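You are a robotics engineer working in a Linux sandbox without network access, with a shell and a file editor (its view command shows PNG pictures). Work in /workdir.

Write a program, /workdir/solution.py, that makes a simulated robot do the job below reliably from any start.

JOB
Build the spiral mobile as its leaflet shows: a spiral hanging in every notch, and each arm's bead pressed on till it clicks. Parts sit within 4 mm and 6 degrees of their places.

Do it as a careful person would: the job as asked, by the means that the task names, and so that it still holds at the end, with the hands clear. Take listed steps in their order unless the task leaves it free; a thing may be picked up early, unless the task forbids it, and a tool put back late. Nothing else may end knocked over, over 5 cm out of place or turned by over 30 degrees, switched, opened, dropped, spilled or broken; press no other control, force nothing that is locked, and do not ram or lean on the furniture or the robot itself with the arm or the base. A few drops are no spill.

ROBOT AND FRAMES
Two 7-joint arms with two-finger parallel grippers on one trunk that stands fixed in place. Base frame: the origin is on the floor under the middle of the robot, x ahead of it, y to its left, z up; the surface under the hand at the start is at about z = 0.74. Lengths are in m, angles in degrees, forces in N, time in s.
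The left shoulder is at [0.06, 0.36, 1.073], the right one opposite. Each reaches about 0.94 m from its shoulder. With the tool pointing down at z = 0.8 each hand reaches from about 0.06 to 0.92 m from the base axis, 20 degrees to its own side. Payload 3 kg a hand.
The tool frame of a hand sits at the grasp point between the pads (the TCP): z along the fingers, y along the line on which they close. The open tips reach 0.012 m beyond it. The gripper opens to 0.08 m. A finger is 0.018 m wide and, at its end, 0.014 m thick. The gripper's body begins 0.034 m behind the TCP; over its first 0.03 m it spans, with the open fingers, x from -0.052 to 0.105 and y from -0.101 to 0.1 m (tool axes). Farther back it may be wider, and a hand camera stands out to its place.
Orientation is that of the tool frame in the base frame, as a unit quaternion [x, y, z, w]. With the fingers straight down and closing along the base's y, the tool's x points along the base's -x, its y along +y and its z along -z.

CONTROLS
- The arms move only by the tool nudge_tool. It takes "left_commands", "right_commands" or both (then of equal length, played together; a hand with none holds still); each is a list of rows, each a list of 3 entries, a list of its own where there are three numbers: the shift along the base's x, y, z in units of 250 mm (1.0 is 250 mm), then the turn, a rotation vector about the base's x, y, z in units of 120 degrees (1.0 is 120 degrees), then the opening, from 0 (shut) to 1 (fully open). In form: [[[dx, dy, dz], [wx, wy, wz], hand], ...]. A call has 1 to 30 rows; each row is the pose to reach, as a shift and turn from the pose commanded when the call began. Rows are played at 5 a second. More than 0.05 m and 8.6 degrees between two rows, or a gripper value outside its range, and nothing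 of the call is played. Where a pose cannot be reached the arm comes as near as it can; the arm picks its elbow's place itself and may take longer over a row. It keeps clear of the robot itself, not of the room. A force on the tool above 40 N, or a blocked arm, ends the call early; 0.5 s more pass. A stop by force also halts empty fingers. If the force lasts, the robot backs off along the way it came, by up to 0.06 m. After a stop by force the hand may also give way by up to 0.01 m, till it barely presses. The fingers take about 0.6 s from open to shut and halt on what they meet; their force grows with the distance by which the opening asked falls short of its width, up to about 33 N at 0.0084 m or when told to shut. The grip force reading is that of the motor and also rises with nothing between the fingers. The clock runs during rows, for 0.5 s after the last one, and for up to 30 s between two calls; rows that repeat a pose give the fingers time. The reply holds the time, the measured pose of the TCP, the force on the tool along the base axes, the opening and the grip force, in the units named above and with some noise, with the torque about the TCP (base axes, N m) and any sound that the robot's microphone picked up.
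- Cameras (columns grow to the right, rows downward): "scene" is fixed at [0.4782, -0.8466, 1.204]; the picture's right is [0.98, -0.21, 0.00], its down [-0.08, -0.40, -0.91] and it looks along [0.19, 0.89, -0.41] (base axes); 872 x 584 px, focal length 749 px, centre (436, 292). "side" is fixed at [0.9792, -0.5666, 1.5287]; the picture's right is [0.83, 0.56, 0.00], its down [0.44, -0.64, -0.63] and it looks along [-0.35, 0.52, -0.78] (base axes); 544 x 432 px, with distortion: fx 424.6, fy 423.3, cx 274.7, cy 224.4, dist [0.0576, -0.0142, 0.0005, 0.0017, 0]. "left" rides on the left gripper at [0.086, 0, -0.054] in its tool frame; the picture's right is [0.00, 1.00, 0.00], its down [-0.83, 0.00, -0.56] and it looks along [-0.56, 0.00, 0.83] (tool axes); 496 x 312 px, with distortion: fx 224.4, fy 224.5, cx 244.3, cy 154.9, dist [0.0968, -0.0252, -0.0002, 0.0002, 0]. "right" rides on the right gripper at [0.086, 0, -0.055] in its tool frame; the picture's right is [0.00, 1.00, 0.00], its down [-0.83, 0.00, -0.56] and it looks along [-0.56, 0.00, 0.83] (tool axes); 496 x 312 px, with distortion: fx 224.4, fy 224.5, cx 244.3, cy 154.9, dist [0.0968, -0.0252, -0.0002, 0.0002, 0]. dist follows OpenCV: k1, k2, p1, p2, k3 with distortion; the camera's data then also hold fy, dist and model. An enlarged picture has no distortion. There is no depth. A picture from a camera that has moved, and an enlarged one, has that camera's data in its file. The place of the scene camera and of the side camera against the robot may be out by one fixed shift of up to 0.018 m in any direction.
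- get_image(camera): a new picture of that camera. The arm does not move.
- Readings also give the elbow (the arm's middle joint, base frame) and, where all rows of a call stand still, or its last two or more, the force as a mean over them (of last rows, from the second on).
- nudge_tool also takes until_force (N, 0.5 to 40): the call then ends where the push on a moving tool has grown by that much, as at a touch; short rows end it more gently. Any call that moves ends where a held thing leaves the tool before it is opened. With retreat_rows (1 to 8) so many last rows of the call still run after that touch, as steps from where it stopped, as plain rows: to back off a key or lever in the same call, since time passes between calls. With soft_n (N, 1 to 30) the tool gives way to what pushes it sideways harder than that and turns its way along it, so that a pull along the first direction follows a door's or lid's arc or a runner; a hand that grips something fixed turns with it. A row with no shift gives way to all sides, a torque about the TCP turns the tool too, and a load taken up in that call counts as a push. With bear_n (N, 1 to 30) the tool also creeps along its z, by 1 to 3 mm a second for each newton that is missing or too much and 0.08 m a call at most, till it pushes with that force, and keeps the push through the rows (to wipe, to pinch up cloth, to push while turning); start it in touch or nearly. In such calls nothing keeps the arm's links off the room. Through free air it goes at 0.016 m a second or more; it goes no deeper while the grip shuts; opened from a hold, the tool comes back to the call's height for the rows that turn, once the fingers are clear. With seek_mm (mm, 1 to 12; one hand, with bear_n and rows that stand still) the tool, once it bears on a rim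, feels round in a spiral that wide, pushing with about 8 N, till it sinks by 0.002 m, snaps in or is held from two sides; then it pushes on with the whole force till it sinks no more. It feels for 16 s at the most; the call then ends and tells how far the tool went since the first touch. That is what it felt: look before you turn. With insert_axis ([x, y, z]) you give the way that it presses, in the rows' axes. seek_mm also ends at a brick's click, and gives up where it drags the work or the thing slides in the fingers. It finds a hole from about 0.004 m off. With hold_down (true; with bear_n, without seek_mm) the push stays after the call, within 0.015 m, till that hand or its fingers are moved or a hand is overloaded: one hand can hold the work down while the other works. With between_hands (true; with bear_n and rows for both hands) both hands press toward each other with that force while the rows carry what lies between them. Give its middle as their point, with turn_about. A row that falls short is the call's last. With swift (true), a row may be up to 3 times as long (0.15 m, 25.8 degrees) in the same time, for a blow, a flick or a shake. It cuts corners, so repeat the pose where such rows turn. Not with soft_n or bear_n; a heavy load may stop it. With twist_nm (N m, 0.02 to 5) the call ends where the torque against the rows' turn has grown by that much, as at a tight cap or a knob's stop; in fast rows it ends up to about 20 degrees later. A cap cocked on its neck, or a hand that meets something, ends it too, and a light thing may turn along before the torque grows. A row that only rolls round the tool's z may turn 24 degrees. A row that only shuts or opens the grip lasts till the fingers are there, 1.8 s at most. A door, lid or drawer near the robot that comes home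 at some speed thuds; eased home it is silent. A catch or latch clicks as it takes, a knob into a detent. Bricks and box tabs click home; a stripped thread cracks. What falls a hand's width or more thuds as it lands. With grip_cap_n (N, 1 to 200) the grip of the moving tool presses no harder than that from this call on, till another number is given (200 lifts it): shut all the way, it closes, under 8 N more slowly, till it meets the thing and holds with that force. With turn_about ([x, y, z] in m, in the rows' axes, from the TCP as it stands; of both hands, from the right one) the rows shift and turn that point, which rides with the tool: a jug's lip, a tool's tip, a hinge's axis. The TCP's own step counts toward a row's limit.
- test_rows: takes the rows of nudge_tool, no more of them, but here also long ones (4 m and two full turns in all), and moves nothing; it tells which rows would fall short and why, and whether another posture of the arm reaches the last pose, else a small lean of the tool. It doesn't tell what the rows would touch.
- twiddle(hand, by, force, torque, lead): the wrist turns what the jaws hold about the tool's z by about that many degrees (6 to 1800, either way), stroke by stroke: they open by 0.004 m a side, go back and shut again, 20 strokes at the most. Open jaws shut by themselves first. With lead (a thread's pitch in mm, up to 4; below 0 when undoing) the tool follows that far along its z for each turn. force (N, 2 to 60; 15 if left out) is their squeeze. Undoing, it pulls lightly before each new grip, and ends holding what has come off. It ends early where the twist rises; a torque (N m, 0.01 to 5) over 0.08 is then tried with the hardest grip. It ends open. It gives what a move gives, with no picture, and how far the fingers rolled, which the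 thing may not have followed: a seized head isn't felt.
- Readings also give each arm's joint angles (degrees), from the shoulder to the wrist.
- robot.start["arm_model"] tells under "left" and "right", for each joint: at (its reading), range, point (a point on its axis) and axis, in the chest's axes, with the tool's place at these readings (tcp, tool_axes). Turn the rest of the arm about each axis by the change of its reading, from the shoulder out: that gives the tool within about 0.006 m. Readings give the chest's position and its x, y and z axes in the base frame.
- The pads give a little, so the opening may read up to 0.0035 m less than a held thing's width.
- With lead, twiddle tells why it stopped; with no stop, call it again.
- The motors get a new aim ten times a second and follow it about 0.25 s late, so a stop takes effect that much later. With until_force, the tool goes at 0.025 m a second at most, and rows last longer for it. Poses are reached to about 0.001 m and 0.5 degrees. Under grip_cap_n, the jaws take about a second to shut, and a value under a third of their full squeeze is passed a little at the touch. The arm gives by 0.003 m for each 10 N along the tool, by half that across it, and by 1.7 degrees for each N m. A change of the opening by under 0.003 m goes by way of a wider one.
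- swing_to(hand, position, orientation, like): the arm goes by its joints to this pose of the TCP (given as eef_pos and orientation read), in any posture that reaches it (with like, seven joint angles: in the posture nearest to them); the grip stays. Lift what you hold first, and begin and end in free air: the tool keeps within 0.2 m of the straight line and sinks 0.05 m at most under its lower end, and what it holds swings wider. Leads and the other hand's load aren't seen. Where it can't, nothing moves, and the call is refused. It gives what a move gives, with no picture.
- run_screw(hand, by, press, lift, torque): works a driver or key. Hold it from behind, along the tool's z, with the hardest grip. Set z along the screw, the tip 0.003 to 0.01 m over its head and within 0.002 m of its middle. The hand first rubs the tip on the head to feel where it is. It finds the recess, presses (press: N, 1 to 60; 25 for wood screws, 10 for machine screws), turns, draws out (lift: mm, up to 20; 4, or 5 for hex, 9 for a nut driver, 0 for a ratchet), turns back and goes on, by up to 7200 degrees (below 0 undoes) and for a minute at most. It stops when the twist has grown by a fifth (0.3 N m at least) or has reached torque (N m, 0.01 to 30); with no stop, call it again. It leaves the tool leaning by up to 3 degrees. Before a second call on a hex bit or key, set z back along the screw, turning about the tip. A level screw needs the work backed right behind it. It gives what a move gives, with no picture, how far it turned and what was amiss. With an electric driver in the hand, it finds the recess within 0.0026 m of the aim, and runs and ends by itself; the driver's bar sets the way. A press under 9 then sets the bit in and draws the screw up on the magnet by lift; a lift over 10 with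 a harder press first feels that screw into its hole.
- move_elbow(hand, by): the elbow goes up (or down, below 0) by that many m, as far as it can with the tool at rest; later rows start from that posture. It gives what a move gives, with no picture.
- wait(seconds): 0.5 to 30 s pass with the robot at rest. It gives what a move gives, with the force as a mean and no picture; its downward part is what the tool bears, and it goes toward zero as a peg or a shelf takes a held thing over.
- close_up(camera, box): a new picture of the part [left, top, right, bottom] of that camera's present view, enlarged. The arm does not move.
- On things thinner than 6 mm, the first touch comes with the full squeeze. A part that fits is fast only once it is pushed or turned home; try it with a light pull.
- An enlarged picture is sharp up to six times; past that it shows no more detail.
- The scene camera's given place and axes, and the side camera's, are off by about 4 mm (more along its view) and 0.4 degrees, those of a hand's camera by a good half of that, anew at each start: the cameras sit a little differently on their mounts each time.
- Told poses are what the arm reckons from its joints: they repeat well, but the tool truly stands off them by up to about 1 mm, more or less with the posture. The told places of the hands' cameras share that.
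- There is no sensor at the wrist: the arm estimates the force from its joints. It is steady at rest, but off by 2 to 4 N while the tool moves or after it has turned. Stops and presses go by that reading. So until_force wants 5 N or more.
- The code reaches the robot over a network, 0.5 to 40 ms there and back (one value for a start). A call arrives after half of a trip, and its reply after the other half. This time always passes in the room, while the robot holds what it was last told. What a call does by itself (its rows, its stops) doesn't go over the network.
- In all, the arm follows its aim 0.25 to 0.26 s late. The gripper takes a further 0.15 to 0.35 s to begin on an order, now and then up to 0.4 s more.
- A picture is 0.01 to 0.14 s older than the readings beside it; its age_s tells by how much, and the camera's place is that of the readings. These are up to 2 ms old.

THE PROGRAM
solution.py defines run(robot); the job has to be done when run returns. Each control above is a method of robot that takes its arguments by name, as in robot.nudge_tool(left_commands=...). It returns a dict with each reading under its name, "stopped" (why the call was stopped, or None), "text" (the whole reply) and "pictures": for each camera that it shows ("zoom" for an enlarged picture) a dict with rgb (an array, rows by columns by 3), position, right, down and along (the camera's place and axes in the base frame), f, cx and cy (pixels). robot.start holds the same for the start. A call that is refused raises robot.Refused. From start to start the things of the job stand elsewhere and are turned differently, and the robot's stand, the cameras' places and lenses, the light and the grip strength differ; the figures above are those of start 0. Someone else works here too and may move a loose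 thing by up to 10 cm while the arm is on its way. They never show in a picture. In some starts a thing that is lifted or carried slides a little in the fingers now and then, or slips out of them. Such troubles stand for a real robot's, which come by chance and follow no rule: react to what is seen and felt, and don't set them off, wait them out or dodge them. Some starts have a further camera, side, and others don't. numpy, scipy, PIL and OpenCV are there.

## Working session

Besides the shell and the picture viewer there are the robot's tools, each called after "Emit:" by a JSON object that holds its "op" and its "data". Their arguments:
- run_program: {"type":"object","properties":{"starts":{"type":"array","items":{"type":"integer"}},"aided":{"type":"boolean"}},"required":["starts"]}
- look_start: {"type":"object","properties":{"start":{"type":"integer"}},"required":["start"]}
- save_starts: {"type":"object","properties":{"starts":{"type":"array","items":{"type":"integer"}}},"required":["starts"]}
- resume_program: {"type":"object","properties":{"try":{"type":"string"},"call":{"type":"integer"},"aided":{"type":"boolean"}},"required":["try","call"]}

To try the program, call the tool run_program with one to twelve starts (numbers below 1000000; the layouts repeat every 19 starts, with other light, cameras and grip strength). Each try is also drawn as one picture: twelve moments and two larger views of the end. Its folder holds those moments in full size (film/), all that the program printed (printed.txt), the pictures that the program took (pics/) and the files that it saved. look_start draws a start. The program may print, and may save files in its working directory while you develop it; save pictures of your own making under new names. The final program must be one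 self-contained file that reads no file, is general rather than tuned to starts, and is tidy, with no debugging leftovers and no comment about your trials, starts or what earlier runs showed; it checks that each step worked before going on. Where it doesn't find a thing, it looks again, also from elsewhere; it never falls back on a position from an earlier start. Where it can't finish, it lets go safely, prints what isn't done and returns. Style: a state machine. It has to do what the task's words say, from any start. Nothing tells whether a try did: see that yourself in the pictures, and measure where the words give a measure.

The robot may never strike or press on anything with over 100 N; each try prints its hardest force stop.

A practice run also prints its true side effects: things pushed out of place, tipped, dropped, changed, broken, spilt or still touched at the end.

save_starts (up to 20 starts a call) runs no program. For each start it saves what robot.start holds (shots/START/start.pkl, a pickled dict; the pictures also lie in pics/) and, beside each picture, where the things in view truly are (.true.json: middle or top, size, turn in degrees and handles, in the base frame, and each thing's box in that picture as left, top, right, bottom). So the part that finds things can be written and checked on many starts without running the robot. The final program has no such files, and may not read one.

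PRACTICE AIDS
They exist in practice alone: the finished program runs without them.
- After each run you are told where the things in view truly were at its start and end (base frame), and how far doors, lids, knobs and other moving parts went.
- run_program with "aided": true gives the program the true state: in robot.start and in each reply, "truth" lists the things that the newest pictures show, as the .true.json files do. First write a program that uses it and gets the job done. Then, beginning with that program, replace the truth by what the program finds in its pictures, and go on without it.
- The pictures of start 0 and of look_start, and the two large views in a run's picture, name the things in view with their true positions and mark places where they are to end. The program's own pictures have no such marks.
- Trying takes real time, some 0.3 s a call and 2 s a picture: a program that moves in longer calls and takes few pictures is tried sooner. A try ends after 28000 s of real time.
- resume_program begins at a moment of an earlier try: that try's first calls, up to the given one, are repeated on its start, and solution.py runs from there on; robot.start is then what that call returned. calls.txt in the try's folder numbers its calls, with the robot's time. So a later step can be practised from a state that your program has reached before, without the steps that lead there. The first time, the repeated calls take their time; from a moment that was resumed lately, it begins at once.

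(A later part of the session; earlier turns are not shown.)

```bash
cd /workdir && cat src/a_head.py src/c_shapes.py; cat dev/tail.py; cat dev/exp_rec.py
```

```text
"""Builds the spiral mobile.

The foot is used as a turntable: the right hand turns it by the hub, so that every arm is worked on
while it points at the robot. All places come from the hand cameras, which are first calibrated on
the robot's own finger pads.
"""
from collections import Counter, namedtuple
from contextlib import contextmanager, suppress
from enum import Enum
from itertools import chain as chained, islice, product

import cv2
import numpy as np
from scipy import ndimage
from scipy.spatial import distance
from scipy.spatial.transform import Rotation

X, Y, Z = np.eye(3)
HANDS = ("left", "right")
SIDE = {"left": 1, "right": -1}

TABLE = 0.74

# Sizes of the parts (m).
FOOT_R, FOOT_H = 0.07, 0.03
SOCKET, SOCKET_DEPTH = 0.0184, 0.024
POST = np.array([0.018, 0.018, 0.178])
HUB = np.array([0.056, 0.056, 0.044])
HUB_DEPTH, BORE_UP, BORE_R, BORE_DEPTH = 0.020, 0.008, 0.0048, 0.018
ARM_LEN, ARM_R, ARM_LIES = 0.121, 0.004, 0.020
PIN_LEN, PIN_R, NOTCH_R, NOTCH_W = 0.009, 0.002, 0.003, 0.008
NOTCH = {"outer": 0.030, "inner": 0.071}
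RING_R, RING_TUBE = 0.01475, 0.00272
COIL_R, COIL_FROM, COIL_TO = 0.014, 0.030, 0.130
BEAD_R, BEAD_LIES = 0.010, 0.007

# The leaflet's outer spirals and beads, counter-clockwise from above.
COLOURS = ("green", "blue", "yellow", "purple")


# ---------------------------------------------------------------- geometry

def unit(v):
    v = np.asarray(v, float)
    return v / (np.linalg.norm(v, axis=-1, keepdims=True) + 1e-12)


def norm(v):
    return float(np.linalg.norm(v))


def turn(vector):
    """Rotation matrix of a rotation vector in degrees."""
    return cv2.Rodrigues(np.radians(np.asarray(vector, float)))[0]


def turn_of(R):
    return np.degrees(Rotation.from_matrix(R).as_rotvec())


def heading(azimuth):
    return np.array([np.cos(np.radians(azimuth)), np.sin(np.radians(azimuth)), 0.0])


def azimuth_of(v):
    return float(np.degrees(np.arctan2(v[1], v[0])))


def wrap(angle, period=360):
    return (angle + period / 2) % period - period / 2


def lean(azimuth, tilt=0.0, camera_ahead=False):
    """Tool axes with the fingers swung by tilt from straight down toward azimuth."""
    down = np.diag([1.0, -1, -1]) if camera_ahead else np.diag([-1.0, 1, -1])
    return turn(Z * azimuth) @ turn(-Y * tilt) @ down


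class Pose:
    """A place and axes; a * b chains them, a(points) carries points out of a's frame."""

    def __init__(self, p=(0, 0, 0), R=None):
        self.p = np.array(p, float)
        self.R = np.eye(3) if R is None else np.array(R, float)

    def __mul__(self, other):
        return Pose(self(other.p), self.R @ other.R)

    def __call__(self, points):
        return np.asarray(points, float) @ self.R.T + self.p

    def inverse(self):
        return Pose(-self.R.T @ self.p, self.R.T)

    def shifted(self, shift):
        return Pose(self.p + shift, self.R)

    def stepped(self, x):
        """Moved by x[:3] and turned by x[3:6] degrees, both in its own axes."""
        return Pose(self(x[:3]), self.R @ turn(x[3:6]))

    def toward(self, other, share):
        return Pose(self.p + (other.p - self.p) * share, turn(turn_of(other.R @ self.R.T) * share) @ self.R)

    @property
    def yaw(self):
        return azimuth_of(self.R[:, 0])


def flat(p, yaw=0.0):
    return Pose(p, turn(Z * yaw))


# ---------------------------------------------------------------- outlines of the parts
# Each takes the camera's place in the part's own frame. The frames:
#   foot: at the socket's mouth, z up            post: in the middle, z along it
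#   hub: in the middle, z up                     arm: at the pin's tip, x to the blunt end
#   spiral: in the ring, x away from the coil    bead: in the middle, z away from its hole
#   leaflet: middle of its lower edge, x into the card's back, y along that edge

TINTS = {"orange": (0.9, -0.25, -0.65), "yellow": (0.55, 0.45, -1.0), "green": (-0.5, 1.0, -0.5),
         "blue": (-0.9, -0.1, 1.0), "purple": (0.3, -1.0, 0.7)}
CARD_HALF, CARD_HIGH, CARD_UP = 0.21, 0.315, np.array([0.5, 0.0, 0.866])
PAD_LINES = np.array([[[8.83, 9.79, -4.3], [8.73, 9.84, 7.2], [0, -1, 0]],
                      [[8.30, 8.40, -5.3], [-7.50, 8.37, -5.38], [0, -1, 0]],
                      [[-8.58, 1.50, -5.05], [-8.65, 7.50, -5.18], [1, 0, 0]],
                      [[7.44, 1.50, 11.27], [7.58, 8.00, 11.36], [-1, 0, -1]],
                      [[-8.97, 0.36, -4.3], [-8.97, 0.29, 0.7], [0, 1, 0]]]) / 1000


def pad_outline(x, view):
    """The edges of the dark finger pads, as a camera sees them that sits off its told place by x."""
    at = view.pose * Pose().stepped(x).inverse() * view.pose.inverse() * view.tool
    rows = []
    for mirror in ([1, 1, 1], [1, -1, 1]):
        for a, b, inward in PAD_LINES:
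            rows.append(line_edge(at((a + Y * 0.04) * mirror), at((b + Y * 0.04) * mirror),
                                  at.R @ unit(inward * mirror), DARK, 14))
    return np.vstack(rows)


def socket_outline(eye):
    half = SOCKET / 2
    sides = [(heading(a), heading(a + 90)) for a in (0, 90, 180, 270)]
    return np.vstack([line_edge(half * (d - 0.8 * t), half * (d + 0.8 * t), -d, DARK, 12) for d, t in sides])


def post_outline(eye):
    return box_edge(POST / 2, eye, DARK_WOOD, (0.001, 0.001, 0.0005), 0.005, 0.002)


def standing_post_outline(eye):
    rows = post_outline(eye)
    rows[rows[:, 2] < SOCKET_DEPTH + 0.002 - POST[2] / 2, 15] = False
    return rows


def hub_outline(eye, bores=range(4)):
    """The hub's silhouette and the mouths of its socket and of these empty bores."""
    socket = socket_outline(eye)
    socket[:, 2], socket[:, 15] = -HUB[2] / 2, unit(eye + Z * HUB[2] / 2)[2] < -0.25
    rows = [box_edge(HUB / 2, eye, LIGHT_WOOD, (0.001, 0.001, 0.003)), socket]
    for face in (heading(90 * k) for k in bores):
        points, along, out = circle(face * HUB[0] / 2 + Z * BORE_UP, np.cross(Z, face), Z, BORE_R, np.arange(0, 360, 10))
        rows.append(edge(points, along, -out, DARK - 0.5 * WARM, unit(eye - face * HUB[0] / 2) @ face > 0.4))
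    return np.vstack(rows)


def arm_outline(eye, upto=ARM_LEN):
    """The sides of an arm's wood, the borders of its dark notches and its end at the pin."""
    up = unit(eye * [0, 1, 1])
    side = np.cross(X, up)
    borders = [n + s * NOTCH_W / 2 for n in NOTCH.values() for s in (-1, 1)]
    rows = []
    for a, b, count in zip([PIN_LEN - 0.001] + borders[1::2], borders[::2] + [upto], (8, 12, 12)):
        rows.append(tube_edge(spaced(X * (a + 0.002), X * (b - 0.002), count), X, ARM_R, eye, LIGHT_WOOD))
    for x, into in zip(borders, (X, -X, X, -X)):
        points, along, _ = circle(X * x, up, side, NOTCH_R, np.linspace(-45, 45, 9))
        shoulder = circle(X * x - into * 0.002, up, side, ARM_R, np.linspace(-35, 35, 9))[0]
        grazing = into @ unit(X * x - eye) > 0.89
        rows.append(edge(shoulder if grazing else points, along, into, DARK))
    for first in (35, -65):
        points, along, _ = circle(X * PIN_LEN, up * np.sign(eye[0] - PIN_LEN), side, ARM_R, first + np.linspace(0, 30, 4))
        rows.append(edge(points, along, X, LIGHT_WOOD))
    return np.vstack(rows)


def ring_outline(eye):
    points, along, _ = circle(np.zeros(3), X, Y, RING_R, np.arange(-150, 151, 7.5))
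    return tube_edge(points, along, RING_TUBE, eye, LIGHT_WOOD)


def bead_outline(eye, colour, radius=BEAD_R):
    far = norm(eye)
    u = unit(np.cross(eye, [0.3, 0.5, 0.1]))
    points, along, out = circle(eye * (radius / far) ** 2, u, unit(np.cross(eye, u)),
                                radius * np.sqrt(1 - (radius / far) ** 2), np.arange(0, 360, 5))
    tint = np.r_[np.array(TINTS[colour]) + DARK, 1.5 * DARK]
    return edge(points, along, -out, tint, points[:, 2] > -BEAD_LIES + 0.001)


def fit_bead(bead, shift, views, pivot=None):
    """The like of fit_pose for a bead, whose shaded rim makes it seem larger or smaller from camera to camera."""
    pivot = pivot or bead.pose

    def outline(x, view):
        return placed(lambda eye: bead_outline(eye, bead.colour, BEAD_R + x[6]), bead.pose, pivot)(x[:6], view)
    x, support = fit(outline, [*shift, 0, 0, 0, 0.0003], views)
    return bead.pose.shifted(pivot.R @ x[:3]), support


def leaflet_outline(eye):
    """The lines of the leaflet's printed grid."""
    rows = [line_edge(Y * y + CARD_UP * 0.012, Y * y + CARD_UP * 0.19, Y, DARK, 20) for y in (-0.201, -0.067, 0.067, 0.201)]
    rows += [line_edge(CARD_UP * up - Y * 0.2, CARD_UP * up + Y * 0.2, CARD_UP, DARK, 30) for up in (0.011, 0.098, 0.186)]
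    return np.vstack(rows)




# ======================= dev logging (not part of the final program)
import time as _time, traceback as _tb, sys as _sys, os as _os, pickle as _pk
np.set_printoptions(precision=4, suppress=True, linewidth=220)
_D = dict(n=0, pic=0, truth=[], t0=_time.time(), link=None)
def log(*a):
    with open('log.txt', 'a') as f: _print(*a, file=f)
_print = print
def print(*a): _print(*a); log('!!', *a)
def _where():
    return '<'.join([f.name for f in _tb.extract_stack()[:-2] if f.name not in ('call','play','run','<module>','wrapped','__exit__','_call','_fit_pose','fit_bead','fitted','<listcomp>','<genexpr>') and 'solution' in f.filename][::-1][:4])
_call0 = Link.call
def _call(self, control, **k):
    _D['link'] = self
    r = _call0(self, control, **k); _D['n'] += 1
    if r.get('truth'): _D['truth'] = r['truth']
    if control not in ('close_up', 'get_image'):
        h = k.get('hand') or ('left' if 'left_commands' in k else 'right')
        extra = [l for l in r['text'].split('\n') if l and not l.startswith(('left_','right_','time','chest','left joints','right joints','stops so','stopped in'))]
        log(f"[{_D['n']}] t={r['time']:.0f} {control[:5]} {h[0]} {_where()} p={r[h+'_eef_pos']} F={r[h+'_force']} o={r[h+'_opening']} q={[round(a) for a in r[h+'_joint angles']]} {(r['stopped'] or '')[:90]} {[e[:150] for e in extra] or ''}")
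    return r
Link.call = _call
def _draw(view, rows):
    im = (np.clip(view.rgb / np.percentile(view.rgb, 99.5), 0, 1) ** 0.7 * 255).astype('u1')[..., ::-1].copy()
    for r, col in rows:
        for u in view.project(r[:, :3]): cv2.circle(im, tuple(int(a) for a in np.clip(u, -99, 2000) * 16), 13, col, -1, cv2.LINE_AA, 4)
    return im
_fit0 = fit_pose
def _fit_pose(outline, guess, shift, angle, views, hidden=None, pivot=None):
    pose, support = _fit0(outline, guess, shift, angle, views, hidden, pivot)
    w = _where()
    if 'find_' not in w.split('<')[0]:
        _D['pic'] += 1; ims = []
        for v in views:
            r = placed(outline, pose, pose)(np.zeros(6), v)
            keep = (r[:, 15] > 0) & v.shows(r[:, :3]) & ~screened(r[:, :3], v.pose.p, v.screens if hidden is None else np.vstack([v.screens, hidden]))
            ims.append(_draw(v, [(r[keep], (0, 255, 0))])[:312, :496])
        im = np.hstack([cv2.copyMakeBorder(i, 0, 312 - i.shape[0], 0, 496 - i.shape[1], 0) for i in ims])
        t = f"{_D['pic']} {w.split('<')[0]} {support:.2f}"
        cv2.putText(im, t, (3, 13), 0, 0.5, (0, 0, 0), 3); cv2.putText(im, t, (3, 13), 0, 0.5, (0, 255, 255), 1)
        cv2.imwrite(f"f{_D['pic']:03d}.jpg", im, [1, 88])
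        d = (pivot or guess).inverse(); a, b = d * guess, d * pose
        near = sorted(_D['truth'], key=lambda t: min(norm(np.array(t['centre']) - pose(o)) for o in ((0,0,0),(0.06,0,0),(-0.0565,0,0),(0,0,-.015))))[:1]
        tr = ''
        for t in near:
            k = t['name'].split()[-1]; mid = pose({'arm': (0.0605,0,0), 'spiral': (-0.0565,0,0), 'foot': (0,0,-.015)}.get(k, (0,0,0)))
            tr = f"| true {k} err={np.round((mid - t['centre']) * 1000, 1)} yaw={t['yaw']} tilt={t['tilt']}"
        log(f"   fit {_D['pic']} {w} sup={support:.2f} p={pose.p} yaw={pose.yaw:.1f} d={np.round((b.p - a.p) * 1000, 1)} r={np.round(turn_of(b.R @ a.R.T), 1)} {tr}")
        if _os.environ.get('KEEP') or KEEP: _pk.dump(dict(views=[dict(rgb=v.rgb.astype('f2'), p=v.pose.p, R=v.pose.R, f=v.f, c=v.centre, covered=v.covered, screens=v.screens) for v in views], guess=(guess.p, guess.R), pose=(pose.p, pose.R), pivot=pivot and (pivot.p, pivot.R), hidden=hidden, shift=shift, angle=angle, where=w, truth=_D['truth']), open(f"k{_D['pic']:03d}.pkl", 'wb'))
    return pose, support
fit_pose = _fit_pose
_fb0 = fit_bead
def fit_bead(bead, shift, views, pivot=None):
    global _fit0
    r = _fb0(bead, shift, views, pivot); keep = _fit0; _fit0 = lambda *a: r
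    try: return _fit_pose(bead.outline, bead.pose, shift, 0, views, None, pivot)
    finally: _fit0 = keep
KEEP = False
def _wrap(cls, name):
    f = getattr(cls, name)
    def wrapped(self, *a, **k):
        log(f"== {name} {[getattr(x, 'name', x) for x in a if not callable(x) and not isinstance(x, list)]} real={_time.time() - _D['t0']:.0f}")
        try: r = f(self, *a, **k)
        except Trouble as e:
            log('   trouble in', name, e); raise
        if name == 'survey':
            log('   place', self.place, 'foot', self.mobile.foot.p, self.mobile.foot.yaw, 'leaflet', self.world.leaflet and self.world.leaflet.pose.p)
            for t in self.world.things: log('     ', t.name, t.middle, round(t.pose.yaw), round(t.merit, 2))
            for h in self.hands: log('   mount', h.mount.p * 1000, turn_of(h.mount.R), h.white)
            _pk.dump(dict(things=[(t.kind, t.pose.p, t.pose.R, t.colour, t.merit) for t in self.world.things], foot=(self.mobile.foot.p, self.mobile.foot.R), leaflet=self.world.leaflet and (self.world.leaflet.pose.p, self.world.leaflet.pose.R), bare=self.world.floor.bare, place=self.place), open('world.pkl', 'wb'))
        if name == 'ring_on':
            log('   ring off', r and round(r[1] * 1000, 1)); SIDE_VIEW and _side(self, a[0](X * 0.05), f"ring {a[2]} {r and round(r[1] * 1000, 1)}")
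        if name == 'press_bead' and SIDE_VIEW: _side(self, self.mobile.arm(a[0])(X * 0.03), 'bead')
        if name in ('press_bead', 'hang_outer', 'turn_to') and self.mobile.spirals and len(self.mobile.spirals) > 6 and _D['truth']: _state(self, name)
        if name == STOP_AFTER: raise SystemExit
        return r
    setattr(cls, name, wrapped)
STOP_AFTER = None; SIDE_VIEW = False
def _state(self, name):
    self.left.link.call('get_image', camera='scene'); T = _D['truth']
    hub = [t for t in T if 'hub' in t['name']]
    if not hub: return
    c = np.array(hub[0]['centre']); out = []
    for a in sorted([t for t in T if t['name'].endswith('arm') and t['centre'][2] > 0.9], key=lambda t: wrap(azimuth_of(t['centre'] - c) + 225) ):
        d = np.array(a['centre']) - c; u = heading(azimuth_of(d))
        rs = sorted([((np.array(t['centre']) - c) @ u, wrap(t['yaw'] - a['yaw'], 180)) for t in T if 'spiral' in t['name'] and t['centre'][2] > 0.8 and unit((t['centre'] - c) * [1, 1, 0]) @ u > 0.9])
        out.append(f"az{azimuth_of(d):.0f} r{d @ u * 1000:.0f} " + ' '.join(f'{r * 1000:.0f}/{y:+.0f}' for r, y in rs))
    log('   STATE', name, ' | '.join(out))
def _side(self, p, text):
    link = self.left.link; c = link.robot.start['pictures']['scene']; v = View(c, camera_of(c)); u = v.project(np.array(p)); w, h = v.size / 12
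    im = link.call('close_up', camera='scene', box=[float(x) for x in (u[0] - w, u[1] - h, u[0] + w, u[1] + h)])['pictures']['zoom']['rgb'][..., ::-1].copy()
    cv2.putText(im, text, (3, 25), 0, 0.9, (0, 0, 255), 2); cv2.imwrite(f"side{_D['pic']:03d}.jpg", im)
for _n in ('survey', 'clear', 'set_post', 'set_hub', 'fit_arm', 'hang_inner', 'hang_outer', 'press_bead', 'finish', 'turn_to', 'seat_arm', 'relay', 'take', 'put_back', 'ring_on', 'let_go', 'roll', 'search'): _wrap(Builder, _n)
def _pack(v): return dict(rgb=v.rgb.astype('f2'), p=v.pose.p, R=v.pose.R, f=v.f, c=v.centre, covered=v.covered, screens=v.screens, tool=(v.tool.p, v.tool.R))
_ff0 = find_fallen
def find_fallen(views, part, possible):
    found = list(_ff0(views, part, possible)); _D['pic'] += 1
    ims = [_draw(v, [(placed(t.outline, t.pose, t.pose)(np.zeros(6), v)[::2], (0, 255, 0)) for t in found])[:312, :496] for v in views[:3]]
    im = np.hstack([cv2.copyMakeBorder(i, 0, 312 - i.shape[0], 0, 496 - i.shape[1], 0) for i in ims]); t = f"{_D['pic']} examine {part.name}"
    cv2.putText(im, t, (3, 13), 0, 0.5, (0, 0, 0), 3); cv2.putText(im, t, (3, 13), 0, 0.5, (0, 255, 255), 1); cv2.imwrite(f"f{_D['pic']:03d}.jpg", im, [1, 88])
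    _pk.dump(dict(views=[_pack(v) for v in views], truth=_D['truth'], name=part.name, at=views[0].on_level(views[0].size / 2, TABLE + .01)), open(f"ex{_D['pic']:03d}.pkl", 'wb'))
    out = []
    for t in found:
        tr = [x for x in _D['truth'] if x['name'].split()[-1] == part.kind and norm(t.middle - x['centre']) < 0.015]
        out.append(f"{np.round(t.middle, 3)} yaw={t.pose.yaw:.0f} askew={askew(t.kind, t.pose.R[2]):.0f}" + (f" roll={roll_of(t):.0f}" if t.kind == 'spiral' else '') + (f" err={np.round((t.middle - tr[0]['centre']) * 1000).astype(int)} tilt={tr[0]['tilt']}" if tr else ''))
    log(f"   EXAM {_D['pic']} {part.name} views={len(views)}:", ' | '.join(out))
    return found
_run0 = run
def run(robot):
    try: _run0(robot)
    except SystemExit: pass
    except Exception: log(_tb.format_exc()); _print(_tb.format_exc()[-600:])
    log('end real', round(_time.time() - _D['t0']), 'calls', _D['n'], 'cpu', round(_time.process_time()))

def _get(b, hand, name, accept=anyhow, target=None):
    for attempt in range(14):
        try:
            for n in PARTS:
                if b.missing(n) and not any(h.held for h in b.hands) and attempt < 8: b.search(n)
            if target:   # only the fallen one may be chosen
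                sure = [t for t in b.world.named(name) if t.merit >= SURE]
                if sure:
                    one = min(sure, key=lambda t: norm(t.middle - b.world.last_seen.get('x', target[0])) - (not lies_well(t)))
                    b.find = lambda n: [one]
            with suppress(Detour):
                b.fetch(hand, name, (), accept); return attempt
        except Trouble as e: log('!! trouble', e)
        finally: b.__dict__.pop('find', None)
def _run0(robot):
    b = Builder(robot); b.survey(None); w = b.world; rng = np.random.default_rng(int(b.mobile.foot.p[0] * 1e4)); b.place = b.mobile.foot.p
    for i, (name, h, spin) in enumerate(PLAN):
        try:
            hand = b.user_of(Thing(name.split()[-1], Pose()))
            if not hand.held: _get(b, hand, name)
            if not hand.held: log('DROP skip', name); continue
            if h: hand.step(Z * h)
            hand.step(np.zeros(3), hand.pose.R @ np.array(spin, float))
            at = hand.load.middle; w.last_seen[name] = at; hand.aim = hand.read('opening') + 0.014; hand.held = None
            hand.play([(Z * 0.006 * k, rng.normal(0, 1, 3)) for k in range(1, 5)]); robot.wait(seconds=2)
            log('DROP', i, name, h, at); t0 = b.left.link.reading['time']
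            n = _get(b, hand, name, target=[at])
            log('DROP result', i, name, 'attempts', n, 'time', round(b.left.link.reading['time'] - t0))
            if hand.held:
                hand.step(Z * 0.04); b.inspect(hand); log('DROP held', np.round(hand.held.pose.p * 1000, 1), np.round(turn_of(hand.held.pose.R)))
                if i + 1 == len(PLAN) or PLAN[i + 1][0] != name: b.put_back(hand)
        except Trouble as e: log('DROP trouble', i, name, e)
```

```bash
cd /workdir && cat src/e_plan.py; cat src/d_lost.py
```

```text
# ---------------------------------------------------------------- reach and clearance

def balls(points, radius):
    points = np.atleast_2d(points)
    return np.c_[points, np.broadcast_to(radius, len(points))]


def carried(pose, body):
    return np.c_[pose(body[:, :3]), body[:, 3]]


def gap_between(a, b):
    if not len(a) or not len(b):
        return 1.0
    return float(np.min(distance.cdist(a[:, :3], b[:, :3]) - a[:, 3:] - b[:, 3]))


# The forearm bulges toward the other arm. Its balls: back from the wrist, to that side, radius.
FOREARM = np.array([[0, 0, 0.058], [0, 0.045, 0.058], [0, 0.08, 0.056], [0.05, 0.085, 0.048], [0.10, 0.075, 0.046],
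                    [0.15, 0.06, 0.052], [0.20, 0.02, 0.062], [0.25, 0, 0.06], [0.30, 0, 0.06]])
WRIST = np.vstack([balls(np.outer(np.linspace(-0.135, -0.28, 5), Z), 0.051), balls(corners((0,), (-0.068, 0.068), (-0.122,)), 0.026)])
PALM = np.vstack([balls(corners((0,), np.linspace(-0.075, 0.075, 5), (-0.06, -0.08)), 0.034),
                  balls([[0.092, 0, -0.064], [0.06, 0, -0.085], [-0.03, 0, -0.083]], 0.026)])


class Chain:
    """The joints of one arm, from the robot's own model."""

    def __init__(self, model, chest):
        self.at, self.limits = np.array(model["at"]), np.array(model["range"])
        self.points, self.axes = chest(model["point"]), unit(model["axis"]) @ chest.R.T
        self.tool = chest * Pose(model["tcp"], np.array(model["tool_axes"]).T)
        self.shoulder = self.points[0]
        self.back = np.sign(self.axes[4] @ (self.points[3] - self.points[4]))
        self.inward = -np.sign(self.shoulder[1] * self.axes[1, 1])

    def forward(self, q):
        """The tool's pose, and a point and the axis of each joint."""
        R, p, points, axes = np.eye(3), np.zeros(3), np.empty((7, 3)), np.empty((7, 3))
        for k in range(7):
            points[k], axes[k] = R @ self.points[k] + p, R @ self.axes[k]
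            R = R @ turn(self.axes[k] * (q[k] - self.at[k]))
            p = points[k] - R @ self.points[k]
        return Pose(p, R) * self.tool, points, axes

    def links(self, q):
        """The tool's pose, and balls that cover the arm from the shoulder to the wrist."""
        tool, points, axes = self.forward(q)
        forearm = points[4] + FOREARM[:, :2] @ [self.back * axes[4], self.inward * axes[5]]
        return tool, np.vstack([balls(np.linspace(points[0], points[2], 5), 0.075),
                                balls(points[3] + np.outer((-0.055, 0, 0.055), axes[3]), 0.065),
                                balls(forearm, FOREARM[:, 2]), balls((points[4] + tool(-Z * 0.207)) / 2, 0.054)])

    def body(self, q, opening):
        """Balls that cover the arm and its hand."""
        tool, links = self.links(q)
        fingers = balls(corners((0,), np.array([-1, 1]) * (opening / 2 + 0.01), (0, -0.02)), 0.017)
        return np.vstack([links, carried(tool, np.vstack([WRIST, PALM, fingers]))])

    def margin(self, q):
        """How many degrees a posture keeps from the joints' limits and from a stretched elbow."""
        return min(np.min(q - self.limits[:, 0]), np.min(self.limits[:, 1] - q), q[3] - 40)

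    def solve(self, goal, q, settle=0):
        """The posture near q that reaches the goal, or None. Settling steps ease it away from the limits."""
        middle, half = self.limits.mean(1), np.ptp(self.limits, axis=1) / 2
        for k in range(settle + 25):
            tool, points, axes = self.forward(q)
            error = np.r_[goal.p - tool.p, 0.3 * np.radians(turn_of(goal.R @ tool.R.T))]
            if k >= settle and norm(error) < 3e-4:
                return q if self.margin(q) > 6 else None
            J = np.vstack([np.cross(axes, tool.p - points).T, 0.3 * axes.T])
            inverse = J.T @ np.linalg.inv(J @ J.T + 2e-4 * np.eye(6))
            ease = -(k < settle) * (0.3 * ((q - middle) / half) ** 7 + 0.003 * np.eye(7)[2] * q[2])
            step = inverse @ error + ease - inverse @ (J @ ease)
            q = np.clip(q + np.degrees(step) * min(1, 0.35 / (np.abs(step).max() + 1e-9)), *self.limits.T)
        return None

    def swung(self, q):
        """This posture, and then those for the same tool pose with the elbow ever further out."""
        goal = self.forward(q)[0]
        for _ in range(6):
            yield q
            tool, points, axes = self.forward(q)
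            free = np.linalg.svd(np.vstack([np.cross(axes, tool.p - points).T, axes.T]))[2][-1]
            out = np.cross(Z, goal.p - self.shoulder) * self.shoulder[1]
            q = self.solve(goal, q + 15 * free * np.sign((self.forward(q + free)[1][3] - points[3]) @ out))
            if q is None:
                return

    def posture(self, goal, *then):
        """A posture for the goal, elbow up, from which the further poses are reached too; or None."""
        flange = goal(-Z * 0.207) - self.shoulder
        if norm(flange) > 0.8:
            return None
        best, best_merit = None, -1e9
        for twist, bend in ((0, 55), (-100, 70), (100, 70)):
            q = np.array([azimuth_of(flange) * self.axes[0, 2], 20, 0, 110, twist, bend, 0.0])
            tool, _, axes = self.forward(q)
            q[6] = np.clip(wrap(turn_of(goal.R @ tool.R.T) @ axes[6] + 45) - 45, *(self.limits[6] + [10, -10]))
            path = [self.solve(goal, q, 14)]
            for pose in then:
                path.append(None if path[-1] is None else self.solve(pose, path[-1]))
            if path[-1] is not None:
                merit = min(min(self.margin(q), 30, np.hypot(q[5], 0.3 * q[4])) for q in path) - abs(path[0][2]) / 10
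                if merit > best_merit:
                    best, best_merit = path[0], merit
            if best_merit > 12 or (twist == 0 and goal.R[2, 2] < -0.95):
                break
        return best


def block(xs, ys, zs, pitch=0.0):
    low, high = np.sort([xs, ys, zs], axis=1).T
    return (low + high) / 2, (high - low) / 2, turn(Y * pitch)


HAND_BLOCKS = [block((-0.023, 0.023), (-0.101, 0.101), (-0.050, -0.034)),
               block((-0.031, 0.031), (-0.103, 0.103), (-0.105, -0.050)),
               block((-0.053, 0.0), (-0.04, 0.04), (-0.104, -0.062)),
               block((0.083, 0.103), (-0.013, 0.013), (-0.078, -0.050), -45),
               block((0.027, 0.088), (-0.007, 0.007), (-0.0925, -0.0805), -26)]


FINGER = np.array([[0.0, 0.0145, -0.008, 0.012], [0.007, 0.0175, -0.013, -0.008], [0.007, 0.0205, -0.02, -0.013],
                   [0.007, 0.0235, -0.027, -0.02], [0.007, 0.027, -0.034, -0.027]])


def hand_gap(tool, opening, obstacles):
    """The least distance from a hand, with its camera and wrist, to the obstacles' balls and the table."""
    gap = min(tool(middle)[2] - np.abs(tool.R[2] @ R) @ half for middle, half, R in HAND_BLOCKS) - TABLE
    local = carried(tool.inverse(), obstacles)
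    local = local[np.linalg.norm(local[:, :3] + Z * 0.14, axis=1) - local[:, 3] < 0.25]
    if not len(local):
        return min(gap, 0.1)
    for middle, half, R in HAND_BLOCKS:
        outside = np.maximum(np.abs((local[:, :3] - middle) @ R) - half, 0)
        gap = min(gap, np.min(np.linalg.norm(outside, axis=1) - local[:, 3]))
    x, y, z = np.abs(local[:, :1]), np.abs(local[:, 1:2]) - opening / 2, local[:, 2:3]
    outside = np.sqrt(np.maximum(x - 0.0095, 0) ** 2 + (y - np.clip(y, *FINGER.T[:2])) ** 2 + (z - np.clip(z, *FINGER.T[2:])) ** 2)
    return min(gap, np.min(outside - local[:, 3:]), gap_between(WRIST, local))


def links_gap(links, obstacles):
    """The same for the arm from the elbow on, less a margin for its own choice of posture."""
    links = links[5:]
    return min(gap_between(links, obstacles), np.min(links[:, 2] - links[:, 3]) - TABLE) - 0.006


SIGNS = corners((-1, 0, 1), (-1, 0, 1), (-1, 0, 1))
BODIES = {
    "foot": np.vstack([balls(around(-Z * 0.008, r, n), 0.008) for r, n in ((0.063, 40), (0.04, 16))]
                      + [balls(around(-Z * 0.022, 0.063, 40), 0.008)]),
    "post": balls(np.linspace(-Z * 0.08, Z * 0.08, 17), 0.0115),
    "hub": np.vstack([balls(SIGNS * (HUB / 2 - 0.006), 0.007), balls(np.zeros(3), 0.022)]),
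    "arm": balls(np.linspace(X * 0.003, X * 0.117, 20), 0.0045),
    "spiral": np.vstack([balls(np.linspace(-X * (COIL_FROM + 0.012), -X * (COIL_TO - 0.012), 9), COIL_R + 0.0005),
                         balls(around(np.zeros(3), RING_R, 10), 0.004)]),
    "bead": balls(np.zeros(3), BEAD_R),
    "leaflet": balls(np.array([Y * y + CARD_UP * up + X * 0.008 for y in np.linspace(-0.2, 0.2, 21)
                               for up in np.linspace(0.005, CARD_HIGH - 0.01, 16)]), 0.011),
}


def body_of(things):
    return np.vstack([np.zeros((0, 4))] + [carried(thing.pose, BODIES[thing.kind]) for thing in things])


class Mobile:
    """What is built so far. Arm k sticks out of the hub's face at the hub's yaw + 90 k degrees."""

    def __init__(self, foot):
        self.foot, self.post, self.hub = foot, None, None
        self.arms, self.spirals, self.beads = set(), set(), set()

    def turned(self, yaw):
        """How it would stand, upright, with the hub at this yaw."""
        mobile = Mobile(flat(self.foot.p, yaw))
        mobile.post = mobile.seat_of_post()
        mobile.hub = mobile.seat_of_hub()
        mobile.arms, mobile.spirals, mobile.beads = self.arms, self.spirals, self.beads
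        return mobile

    def when_due(self, kind, place, yaw):
        """How it will stand at that place when it is the turn of a part of this kind."""
        mobile = Mobile(flat(place)).turned(yaw)
        if kind in ("spiral", "bead"):
            mobile.arms, mobile.spirals = set(range(4)), set(product(range(4), NOTCH))
        if kind == "hub":
            mobile.hub = None
        return self if kind == "post" else mobile

    def stand(self, post):
        """Takes in where the post was seen; the foot is under it."""
        self.post, self.foot = post, flat([*post(Z * (SOCKET_DEPTH - POST[2]) / 2)[:2], self.foot.p[2]], post.yaw)

    def settle(self, hub):
        """Takes in where the hub was seen; the post leans to it."""
        self.hub = hub
        self.post = Pose(self.seat_of_post().p + (hub.p - self.foot.p) * [0.5, 0.5, 0], hub.R)

    def seat_of_post(self):
        return self.foot * Pose(Z * (POST[2] / 2 - SOCKET_DEPTH))

    def seat_of_hub(self):
        return self.post * Pose(Z * (POST[2] / 2 - HUB_DEPTH + HUB[2] / 2))

    def seat_of_arm(self, k, droop=0.0):
        bottom = Pose(X * (HUB[0] / 2 - BORE_DEPTH) + Z * BORE_UP, turn(Y * droop))
        return self.hub * flat((0, 0, 0), 90 * k) * bottom * flat(X * ARM_LEN, 180)

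    def arm(self, k):
        return self.seat_of_arm(k, 2.5)

    def parts(self):
        parts = [Thing(kind, pose) for kind, pose in (("foot", self.foot), ("post", self.post), ("hub", self.hub)) if pose]
        parts += [Thing("arm", self.arm(k)) for k in self.arms]
        parts += [Thing("spiral", hanging(self.arm(k), NOTCH[notch]), COLOURS[k] if notch == "outer" else "orange")
                  for k, notch in self.spirals]
        return parts + [Thing("bead", bead_seat(self.arm(k)), COLOURS[k]) for k in self.beads]


def hanging(arm, along, drop=RING_R - RING_TUBE - NOTCH_R):
    """The pose of a spiral whose ring is around the arm, so far from its tip and so far under its axis."""
    inward = heading(arm.yaw)
    return Pose(arm(X * along) - Z * drop, np.c_[Z, np.cross(-inward, Z), -inward])


def bead_seat(arm):
    return arm * Pose(X * (PIN_LEN - BEAD_LIES), np.c_[Z, Y, -X])


def lowest(R):
    """The height of the TCP at which the tips of a tool with these axes just clear the table."""
    return TABLE + 0.001 + np.abs(R[2]) @ [0.008, 0.02, 0.0125]


def askew(kind, up):
    """By how many degrees a part is tipped, given the room's upward direction in its own axes."""
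    if kind in ("bead", "hub"):
        return np.degrees(np.arccos(np.clip(up[..., 2], -1, 1)))
    return np.degrees(np.abs(np.arcsin(np.clip(up[..., 2 if kind == "post" else 0], -1, 1))))


def roll_of(spiral):
    return wrap(np.degrees(np.arctan2(*spiral.pose.R[2, 1:])), 180)


def lies_well(thing):
    """Whether a part lies in the posture in which it is taken for building in."""
    if thing.kind == "spiral" and abs(roll_of(thing)) > 13:
        return False
    return askew(thing.kind, thing.pose.R[2]) < {"bead": 40, "hub": 15, "spiral": 6}.get(thing.kind, 3.5)


def righting(thing, R):
    """The turn of a tool with these axes that best rights the part in its fingers, and the tip that remains."""
    tilts, start = np.radians(np.arange(-18, 55, 2)), np.arcsin(R[2, 0])
    ups = np.c_[np.sin(tilts), 0 * tilts, -np.cos(tilts)] @ R.T @ thing.pose.R
    left = np.maximum(askew(thing.kind, ups), 20 if thing.kind in ("bead", "hub") else 0)
    best = np.argmin(left + np.abs(tilts - start))
    return turn(R[:, 1] * np.degrees(tilts[best] - start)), left[best]


def grasps(thing, for_use):
    """Ways to take a lying part, best first, as (tool pose, openings): to build it in, or merely to move it."""
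    pose, yaw, well, ways = thing.pose, thing.pose.yaw, lies_well(thing), []

    def add(point, azimuths, tilts, ahead, openings, cost=0.0, rise=0.0):
        for azimuth, tilt in product(azimuths, tilts):
            R = lean(azimuth, tilt, ahead)
            height = max(point[2] + rise, lowest(R))
            back = heading(azimuth) * (height - point[2]) / 2 * (tilt > 36)
            effort = cost + abs(tilt - tilts[0]) / 10 + abs(wrap(azimuth)) / 150
            effort += 0 if well else max(righting(thing, R)[1], 35 * (thing.kind in ("bead", "hub"))) / 3
            ways.append((effort, Pose([*(point - back)[:2], height], R), openings))

    if for_use and not well:
        return []
    if thing.kind == "post":
        for along, shift in product((pose.R[:, 2], -pose.R[:, 2]), (0.0, -0.015, 0.015, -0.03)):
            point, azimuths = pose.p + along * shift, [azimuth_of(along)]
            if for_use:
                add(point, azimuths, (35, 28, 20), True, (0.04, 0.03), abs(shift) * 60)
            else:
                add(point, azimuths, (0, 10, 18), False, (0.04, 0.03), abs(shift) * 60)
                add(point + along * shift, azimuths, (0, 20), True, (0.04, 0.03), abs(shift) * 120 + 2)
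    elif thing.kind == "hub":
        azimuths = [azimuth_of(side) + 90 * way for side in pose.R.T[:2] if abs(side[2]) < 0.5 for way in (1, -1)]
        add(pose.p, azimuths, (0, 8, 15, 22), False, (0.078, 0.068), 0.0, 0.009)
        add(pose.p, azimuths, (0, 8, 15, 22) if well else (20, 36, 52), True, (0.078, 0.068), 1.0, 0.009 * well)
    elif thing.kind == "arm":
        tilts = (15, 8, 0, 20) if well and pose.p[2] > TABLE + ARM_LIES / 2 else (0, 8)
        add(pose(X * 0.0505), [yaw], tilts, False, (0.024, 0.018), rise=0.0025)
        for along, ahead in () if for_use else product((0.06, 0.045, 0.085, 0.1, 0.018, 0.113), (False, True)):
            add(pose(X * along), [yaw, yaw + 180], (0, 15, 30)[:2 + ahead], ahead, (0.024, 0.018, 0.014),
                1 + abs(along - 0.06) * 60 + ahead, 0.0035)
    elif thing.kind == "spiral":
        if for_use:
            add(pose(-X * 0.045), [yaw], (0, 5, 10), True, (0.046, 0.04, 0.035))
        for back, ahead in () if for_use else product((0.07, 0.09, 0.05, 0.11, 0.122), (True, False)):
            add(pose(-X * back), [yaw, yaw + 180], (0, 10, 20, 28, 45)[:4 + ahead], ahead, (0.046, 0.04, 0.035),
                abs(back - 0.07) * 30 + 0.5 * (not ahead))
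    else:
        add(pose.p, np.arange(0, 360, 30), (0,), True, (0.04, 0.03))
        add(pose.p, np.arange(0, 360, 30), (0, 8, 15), False, (0.04, 0.03), 0.3)
        if not for_use:
            add(pose.p, np.arange(-120, 121, 15), (22, 30, 42, 52), True, (0.04, 0.03, 0.025), 2.5)
    return [way[1:] for way in sorted(ways, key=lambda way: way[0])]


def backed(tool, far):
    """The tool on its way to or from a grasp: above it, or behind it if it leans much."""
    return tool.shifted(far * (Z if tool.R[2, 2] < -0.8 else -tool.R[:, 2]))


HOVER = 0.11
Grasp = namedtuple("Grasp", "tool opening posture gap")


def check_grasp(chain, tool, openings, obstacles, least=0.002, posture=None):
    """The grasp with its clearance, if the hand gets straight to it, in the given posture or any; else None."""
    gaps = [hand_gap(tool, opening, obstacles) for opening in openings]
    opening, gap = next(way for way in zip(openings, gaps) if way[1] > min(0.004, max(gaps) - 0.001))
    hover = backed(tool, HOVER)
    for height in np.arange(0.02, 0.22, 0.02):
        if gap < least:
            return None
        gap = min(gap, hand_gap(backed(tool, height), opening, obstacles))
    first = chain.posture(hover, tool) if posture is None else chain.solve(hover, posture)
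    if first is None or gap < least:
        return None
    best, best_gap = None, least
    for q in chain.swung(first) if posture is None else [first]:
        low = chain.solve(tool, q)
        if low is None or best_gap > 0.02:
            break
        arm_gap = min(links_gap(chain.links(between)[1], obstacles) for between in np.linspace(low, q, 3))
        if arm_gap > best_gap:
            best, best_gap = q, arm_gap
    return None if best is None else Grasp(tool, opening, best, min(gap, best_gap))


def best_grasp(chain, thing, for_use, obstacles, accept=lambda tool: True):
    """The first grasp with ample clearance, or else the clearest one."""
    best = None
    for tool, openings in grasps(thing, for_use):
        grasp = check_grasp(chain, tool, openings, obstacles, best.gap + 0.002 if best else 0.002)
        if grasp and accept(tool):
            best = grasp
            if best.gap > 0.006:
                break
    return best


class Floor:
    """A map of where the table is bare, apart from the mobile's own parts."""
    CELL, LOW = 0.005, np.array([0.3, -0.7])

    def __init__(self):
        self.grid = corners(0.3 + self.CELL * np.arange(150), -0.7 + self.CELL * np.arange(280), (TABLE,))
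        self.bare = np.zeros(len(self.grid), bool)
        self.distance = self.from_edge = None

    def add(self, classes):
        seen = classes.view.shows(self.grid, 2) & (np.linalg.norm(self.grid - classes.view.pose.p, axis=1) < 0.6)
        at = np.rint(classes.view.project(self.grid[seen])).astype(int)
        self.bare[seen] |= (classes.grey & (classes.value > 0.4))[at[:, 1], at[:, 0]]

    def finish(self, things, foot, leaflet):
        bare = self.bare.copy()
        for x, y, z, radius in body_of([thing for thing in things if thing.pose.p[2] < TABLE + ARM_LIES - 0.002 or thing.kind == "hub"]):
            bare |= np.hypot(self.grid[:, 0] - x, self.grid[:, 1] - y) < radius + 0.008 + 0.6 * (z - TABLE)
        bare |= np.linalg.norm((self.grid - foot.p)[:, :2], axis=1) < FOOT_R
        if leaflet:
            local = leaflet.pose.inverse()(self.grid)
            bare &= (local[:, 0] < 0) | (np.abs(local[:, 1]) > CARD_HALF)
        bare = ndimage.binary_closing(bare.reshape(150, 280), np.ones((2, 2)))
        self.distance, self.from_edge = (ndimage.distance_transform_edt(np.pad(mask, 1))[1:-1, 1:-1] * self.CELL
                                         for mask in (bare, ndimage.binary_fill_holes(bare)))

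    def read(self, chart, points):
        at = (np.asarray(points)[..., :2] - self.LOW) / self.CELL
        return ndimage.map_coordinates(chart, np.moveaxis(np.atleast_2d(at), -1, 0), order=1)

    def room(self, points):
        """The distance from these points to the table's edge or to the nearest foreign thing."""
        return self.read(self.distance, points)

    def inland(self, points):
        return self.read(self.from_edge, points)


def off_path(points, a, b):
    """The level distances of points from the straight way between a and b."""
    points, a, way = np.atleast_2d(points)[:, :2], a[:2], (b - a)[:2]
    share = np.clip((points - a) @ way / (way @ way + 1e-9), 0, 1)
    return np.linalg.norm(points - a - np.outer(share, way), axis=1)


def room_to_take(thing, places):
    """How far these places are from the hand and wrist that take a part, beyond what the mobile needs there."""
    grip, side, needed = {"spiral": (-0.045, 1, 0.175), "arm": (0.05, -1, 0.155), "bead": (0, 1, 0.165), "hub": (0, -1, 0.125)}[thing.kind]
    grip = thing.pose(X * grip)
    return off_path(places, grip, grip + 0.09 * unit([0.06, 0.36 * side, grip[2]] - grip)) - needed


def in_the_way(thing, start, place, margin=0.0):
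    """Whether a part lies where the foot is drawn along, or too near the mobile to be picked up later."""
    body = body_of([thing])
    return np.min(off_path(body, start, place) - body[:, 3]) < FOOT_R + 0.008 + margin or room_to_take(thing, place)[0] < margin


def choose_place(chain, floor, things, foot, leaflet):
    """Where the mobile is best built: in reach, over the table, and clear of the parts that are still to be picked."""
    places = corners(np.arange(0.57, 0.78, 0.01), np.arange(-0.22, 0.16, 0.01), (foot.p[2],))
    places = places[np.linalg.norm((places - chain.shoulder)[:, :2], axis=1) < 0.735]
    room = floor.room(np.linspace(foot.p, places, 12))
    cost = 3 * np.linalg.norm(places - foot.p, axis=1)
    cost += 100 * ((room.min(0) < np.minimum(FOOT_R + 0.005, room[0] - 0.003)) | (room[-1] < FOOT_R + 0.015))
    cost += 4 * np.mean([floor.room(places - X * back) < 0.01 for back in np.arange(0.12, 0.2, 0.01)], 0)
    if leaflet:
        cost += 100 * np.maximum(0, 0.14 + leaflet.pose.inverse()(places)[:, 0])
    for thing in things:
        if thing.kind != "post":
            moving = {"bead": 0.4, "hub": 0.7, "spiral": 3.0, "arm": 20.0}[thing.kind]
            cramped = {"spiral": 1 - room_to_take(thing, places) / 0.06, "arm": 1 - room_to_take(thing, places) / 0.03}.get(thing.kind, 0)
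            cost += np.where([in_the_way(thing, foot.p, place) for place in places], moving, 1.5 * np.maximum(cramped, 0) ** 2)
    return places[np.argmin(cost)]

# ---------------------------------------------------------------- finding a part however it has fallen

# Each kind as a rod of one colour: half its length, its radius, and the height of its axis when it lies.
RODS = {"post": (0.089, 0.009, 0.009), "hub": (0.029, 0.029, 0.022), "arm": (0.056, 0.004, 0.004),
        "spiral": (0.05, 0.0135, 0.014), "bead": (0.009, 0.009, 0.007)}
SURE = 2.0


def blank(image, view, body):
    """Clears those parts of an image that these balls cover."""
    depths = (body[:, :3] - view.pose.p) @ view.pose.R[:, 2]
    for pixel, depth, radius in zip(view.project(body[:, :3]), depths, body[:, 3]):
        if depth > 0.03:
            cv2.circle(image, tuple(np.rint(pixel).astype(int).tolist()), int(view.f * radius / depth) + 1, 0, -1)


def evidence(view, part):
    """An image that is 1 where the part's colour shows, below 0 where another does, and 0 where nothing can be seen."""
    classes = Classes(view)
    mask = classes.colour[part.colour] if part.colour else classes.dark if part.kind == "post" else classes.light
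    if part.kind == "spiral":
        size = int(view.f * 0.013 / (view.pose.p[2] - TABLE)) | 1
        mask = cv2.morphologyEx(mask.astype(np.uint8), cv2.MORPH_CLOSE, cv2.getStructuringElement(cv2.MORPH_ELLIPSE, (size, size)))
    image = (np.where(mask, 1, np.where(classes.grey, -1, -0.4)) * ~classes.rim).astype(np.float32)
    blank(image, view, view.screens)
    return image


def rod_scores(middles, ways, kind, sights):
    """How well rods at these places fill the patches of colour in the views, with none of it around them."""
    half, radius, height = RODS[kind]
    lengthwise, across = np.linspace(-1, 1, 4 + int(half / 0.008)) * (half - radius / 2), np.array([-0.7, 0, 0.7]) * radius
    groups = [(1.0, lengthwise, across), (-0.4, lengthwise, np.outer((-1, 1), radius + np.array([0.001, 0.004])).ravel()),
              (-0.3, np.outer((-1, 1), half + np.array([0.002, 0.006])).ravel(), across)]
    scores = -1.5 * (middles[:, 2] - TABLE - height)
    for view, image in sights:
        sides = unit(np.cross(ways, middles - view.pose.p))
        for weight, along, aside in groups:
            points = middles[:, None] + corners(along, aside, (0,))[:, :2] @ np.stack([ways, sides], 1)
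            values = view.sample(view.project(points), image)
            scores += weight * (values if weight > 0 else np.maximum(values, 0)).mean(1) / len(sights)
    return scores


def best_rod(kind, sights, possible, random):
    """The score, middle and direction of the rod that fits best, by annealed sampling."""
    half, radius, height = RODS[kind]
    steep, middles = half > 2 * radius, np.zeros((0, 3))
    for view, image in sights:
        pixels = np.argwhere(image > 0.5)[:, ::-1]
        if len(pixels) > 10:
            seeds = view.on_level(random.choice(pixels, 20000), TABLE + height + random.exponential(0.015, (20000, 1)))
            middles = np.vstack([middles, seeds[possible(seeds)][:4000]])
    if not len(middles):
        return -1.0, None, None
    ways = unit(random.standard_normal(middles.shape) * [1, 1, 0.25 * steep])
    for spread in (0.008, 0.006, 0.004, 0.003, 0.002, 0.0014, 0.001, 0.0007, 0.0005, 0):
        scores = rod_scores(middles, ways, kind, sights)
        elite = np.argsort(-scores)[:60 if spread > 0.003 else 15]
        if not spread:
            return scores[elite[0]], middles[elite[0]], ways[elite[0]]
        picks = np.r_[elite, random.choice(elite, 1500)]
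        noise = random.normal(0, spread, (2, len(picks), 3)) * (np.arange(len(picks)) >= len(elite))[:, None]
        middles, ways = middles[picks] + noise[0], unit(ways[picks] * half + noise[1] * [1, 1, steep])
        middles[:, 2] = np.maximum(middles[:, 2], TABLE + height - 0.002 + np.abs(ways[:, 2]) * (half - radius))


def find_rods(views, part, possible):
    """Scores, middles and directions of all that looks like the part at possible places, the likeliest first."""
    images, random = [evidence(view, part) for view in views], np.random.default_rng(0)
    half, radius, _ = RODS[part.kind]
    for _ in range(7):
        sights = [(view, cv2.GaussianBlur(image, (0, 0), 1.2)) for view, image in zip(views, images)]
        score, middle, way = best_rod(part.kind, sights, possible, random)
        if score < 0.25:
            return
        yield score, middle, way
        for view, image in zip(views, images):
            blank(image, view, balls(middle + np.outer(np.linspace(-1, 1, 30) * (half - radius), way), 1.2 * radius))


def postures(kind, middle, way):
    """The poses that a part can have along a rod, with how far (m, degrees) each may be off."""
    for ahead in (way, -way):
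        side = unit(np.cross(Z, ahead))
        rod = Pose(middle, np.c_[ahead, side, np.cross(ahead, side)])
        if kind == "spiral":
            yield from ((rod * Pose(X * 0.078, turn(X * roll)), 0.0055, (20, 4, 0)) for roll in (0, 45, 90, -45))
        elif kind == "arm":
            yield rod * Pose(-X * 0.065), (0.004, 0.002, 0.002), (0, 2, 1.5)
    if kind == "post":
        yield from ((rod * Pose(R=turn(X * roll) @ turn(-Y * 90)), (0.003, 0.003, 0.005), (2, 2, 12)) for roll in (0, 30, -30))
    elif kind == "hub":
        for tip, yaws in ((0, 90), (90, 360), (180, 90)):
            yield from ((flat(middle, yaw) * Pose(R=turn(Y * tip)), 0.006, 8) for yaw in range(0, yaws, 30))
    elif kind == "bead":
        yield Pose(middle), (0.002, 0.002, 0.003), 0


def hole_of(bead, views):
    """Which way a bead's hole faces: it shows as a dark dot, or from the side as a missing cap; unseen, it is below."""
    holes = np.array([turn(Z * azimuth) @ turn(-Y * tilt) @ -Z for tilt in range(45, 181, 5) for azimuth in range(0, 360, 6)])
    flats = unit(np.cross(holes, [0.3, 0.5, 0.1]))
    rims = np.array([circle(hole * BEAD_LIES, u, np.cross(hole, u), 0.004, np.arange(0, 360, 45))[0] for hole, u in zip(holes, flats)])
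    scores = np.zeros(len(holes))
    for view in views:
        eye = unit(view.pose.p - bead.pose.p)
        facing = holes @ eye
        dot = view.sample(view.project(bead.pose.p + holes[:, None] * BEAD_LIES)).max(2)[:, 0]
        rim = np.percentile(view.sample(view.project(bead.pose.p + rims)).max(2), 25, axis=1)
        outward, sideways = unit(holes - np.outer(facing, eye)), unit(np.cross(holes, eye))
        caps = bead.pose.p + outward[:, None] * 0.0087 + sideways[:, None] * np.array([[-0.002], [0], [0.002]])
        cap = view.sample(view.project(caps), evidence(view, bead)).mean(1)
        seen = view.shows(bead.pose.p) and not screened(bead.pose.p, view.pose.p, view.screens)[0]
        scores += seen * ((facing > 0.25) * 2 * (0.85 - dot / (rim + 1)) - np.clip(1 - np.abs(facing) / 0.3, 0, 1) * 0.6 * cap)
    return holes[np.argmax(scores)] if scores.max() > 0.35 else -Z


def find_fallen(views, part, possible):
    """The parts like this one that lie in these views from several sides, in whatever posture."""
    for score, middle, way in find_rods(views, part, possible):
        fits = [part.at(guess).fitted(shift, angle, views) for guess, shift, angle in postures(part.kind, middle, way)]
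        pose, support = max(fits, key=lambda found: found[1])
        if support < 0.35 or support + score < 1.1 or all(view.shows(extent(part.at(pose))).mean() < 0.7 for view in views):
            continue
        if part.kind == "spiral":
            ahead = unit(pose.p - middle)
            side = unit(np.cross(pose.R[:, 2] * np.sign(pose.R[2, 2]), ahead))
            pose = Pose(pose.p, np.c_[ahead, side, np.cross(ahead, side)])
        elif part.kind == "bead":
            hole = hole_of(part.at(pose), views)
            pose = flat(pose.p, azimuth_of(hole)) * Pose(R=turn(-Y * np.degrees(np.arccos(np.clip(-hole[2], -1, 1)))))
        yield Thing(part.kind, pose, part.colour, SURE)
```

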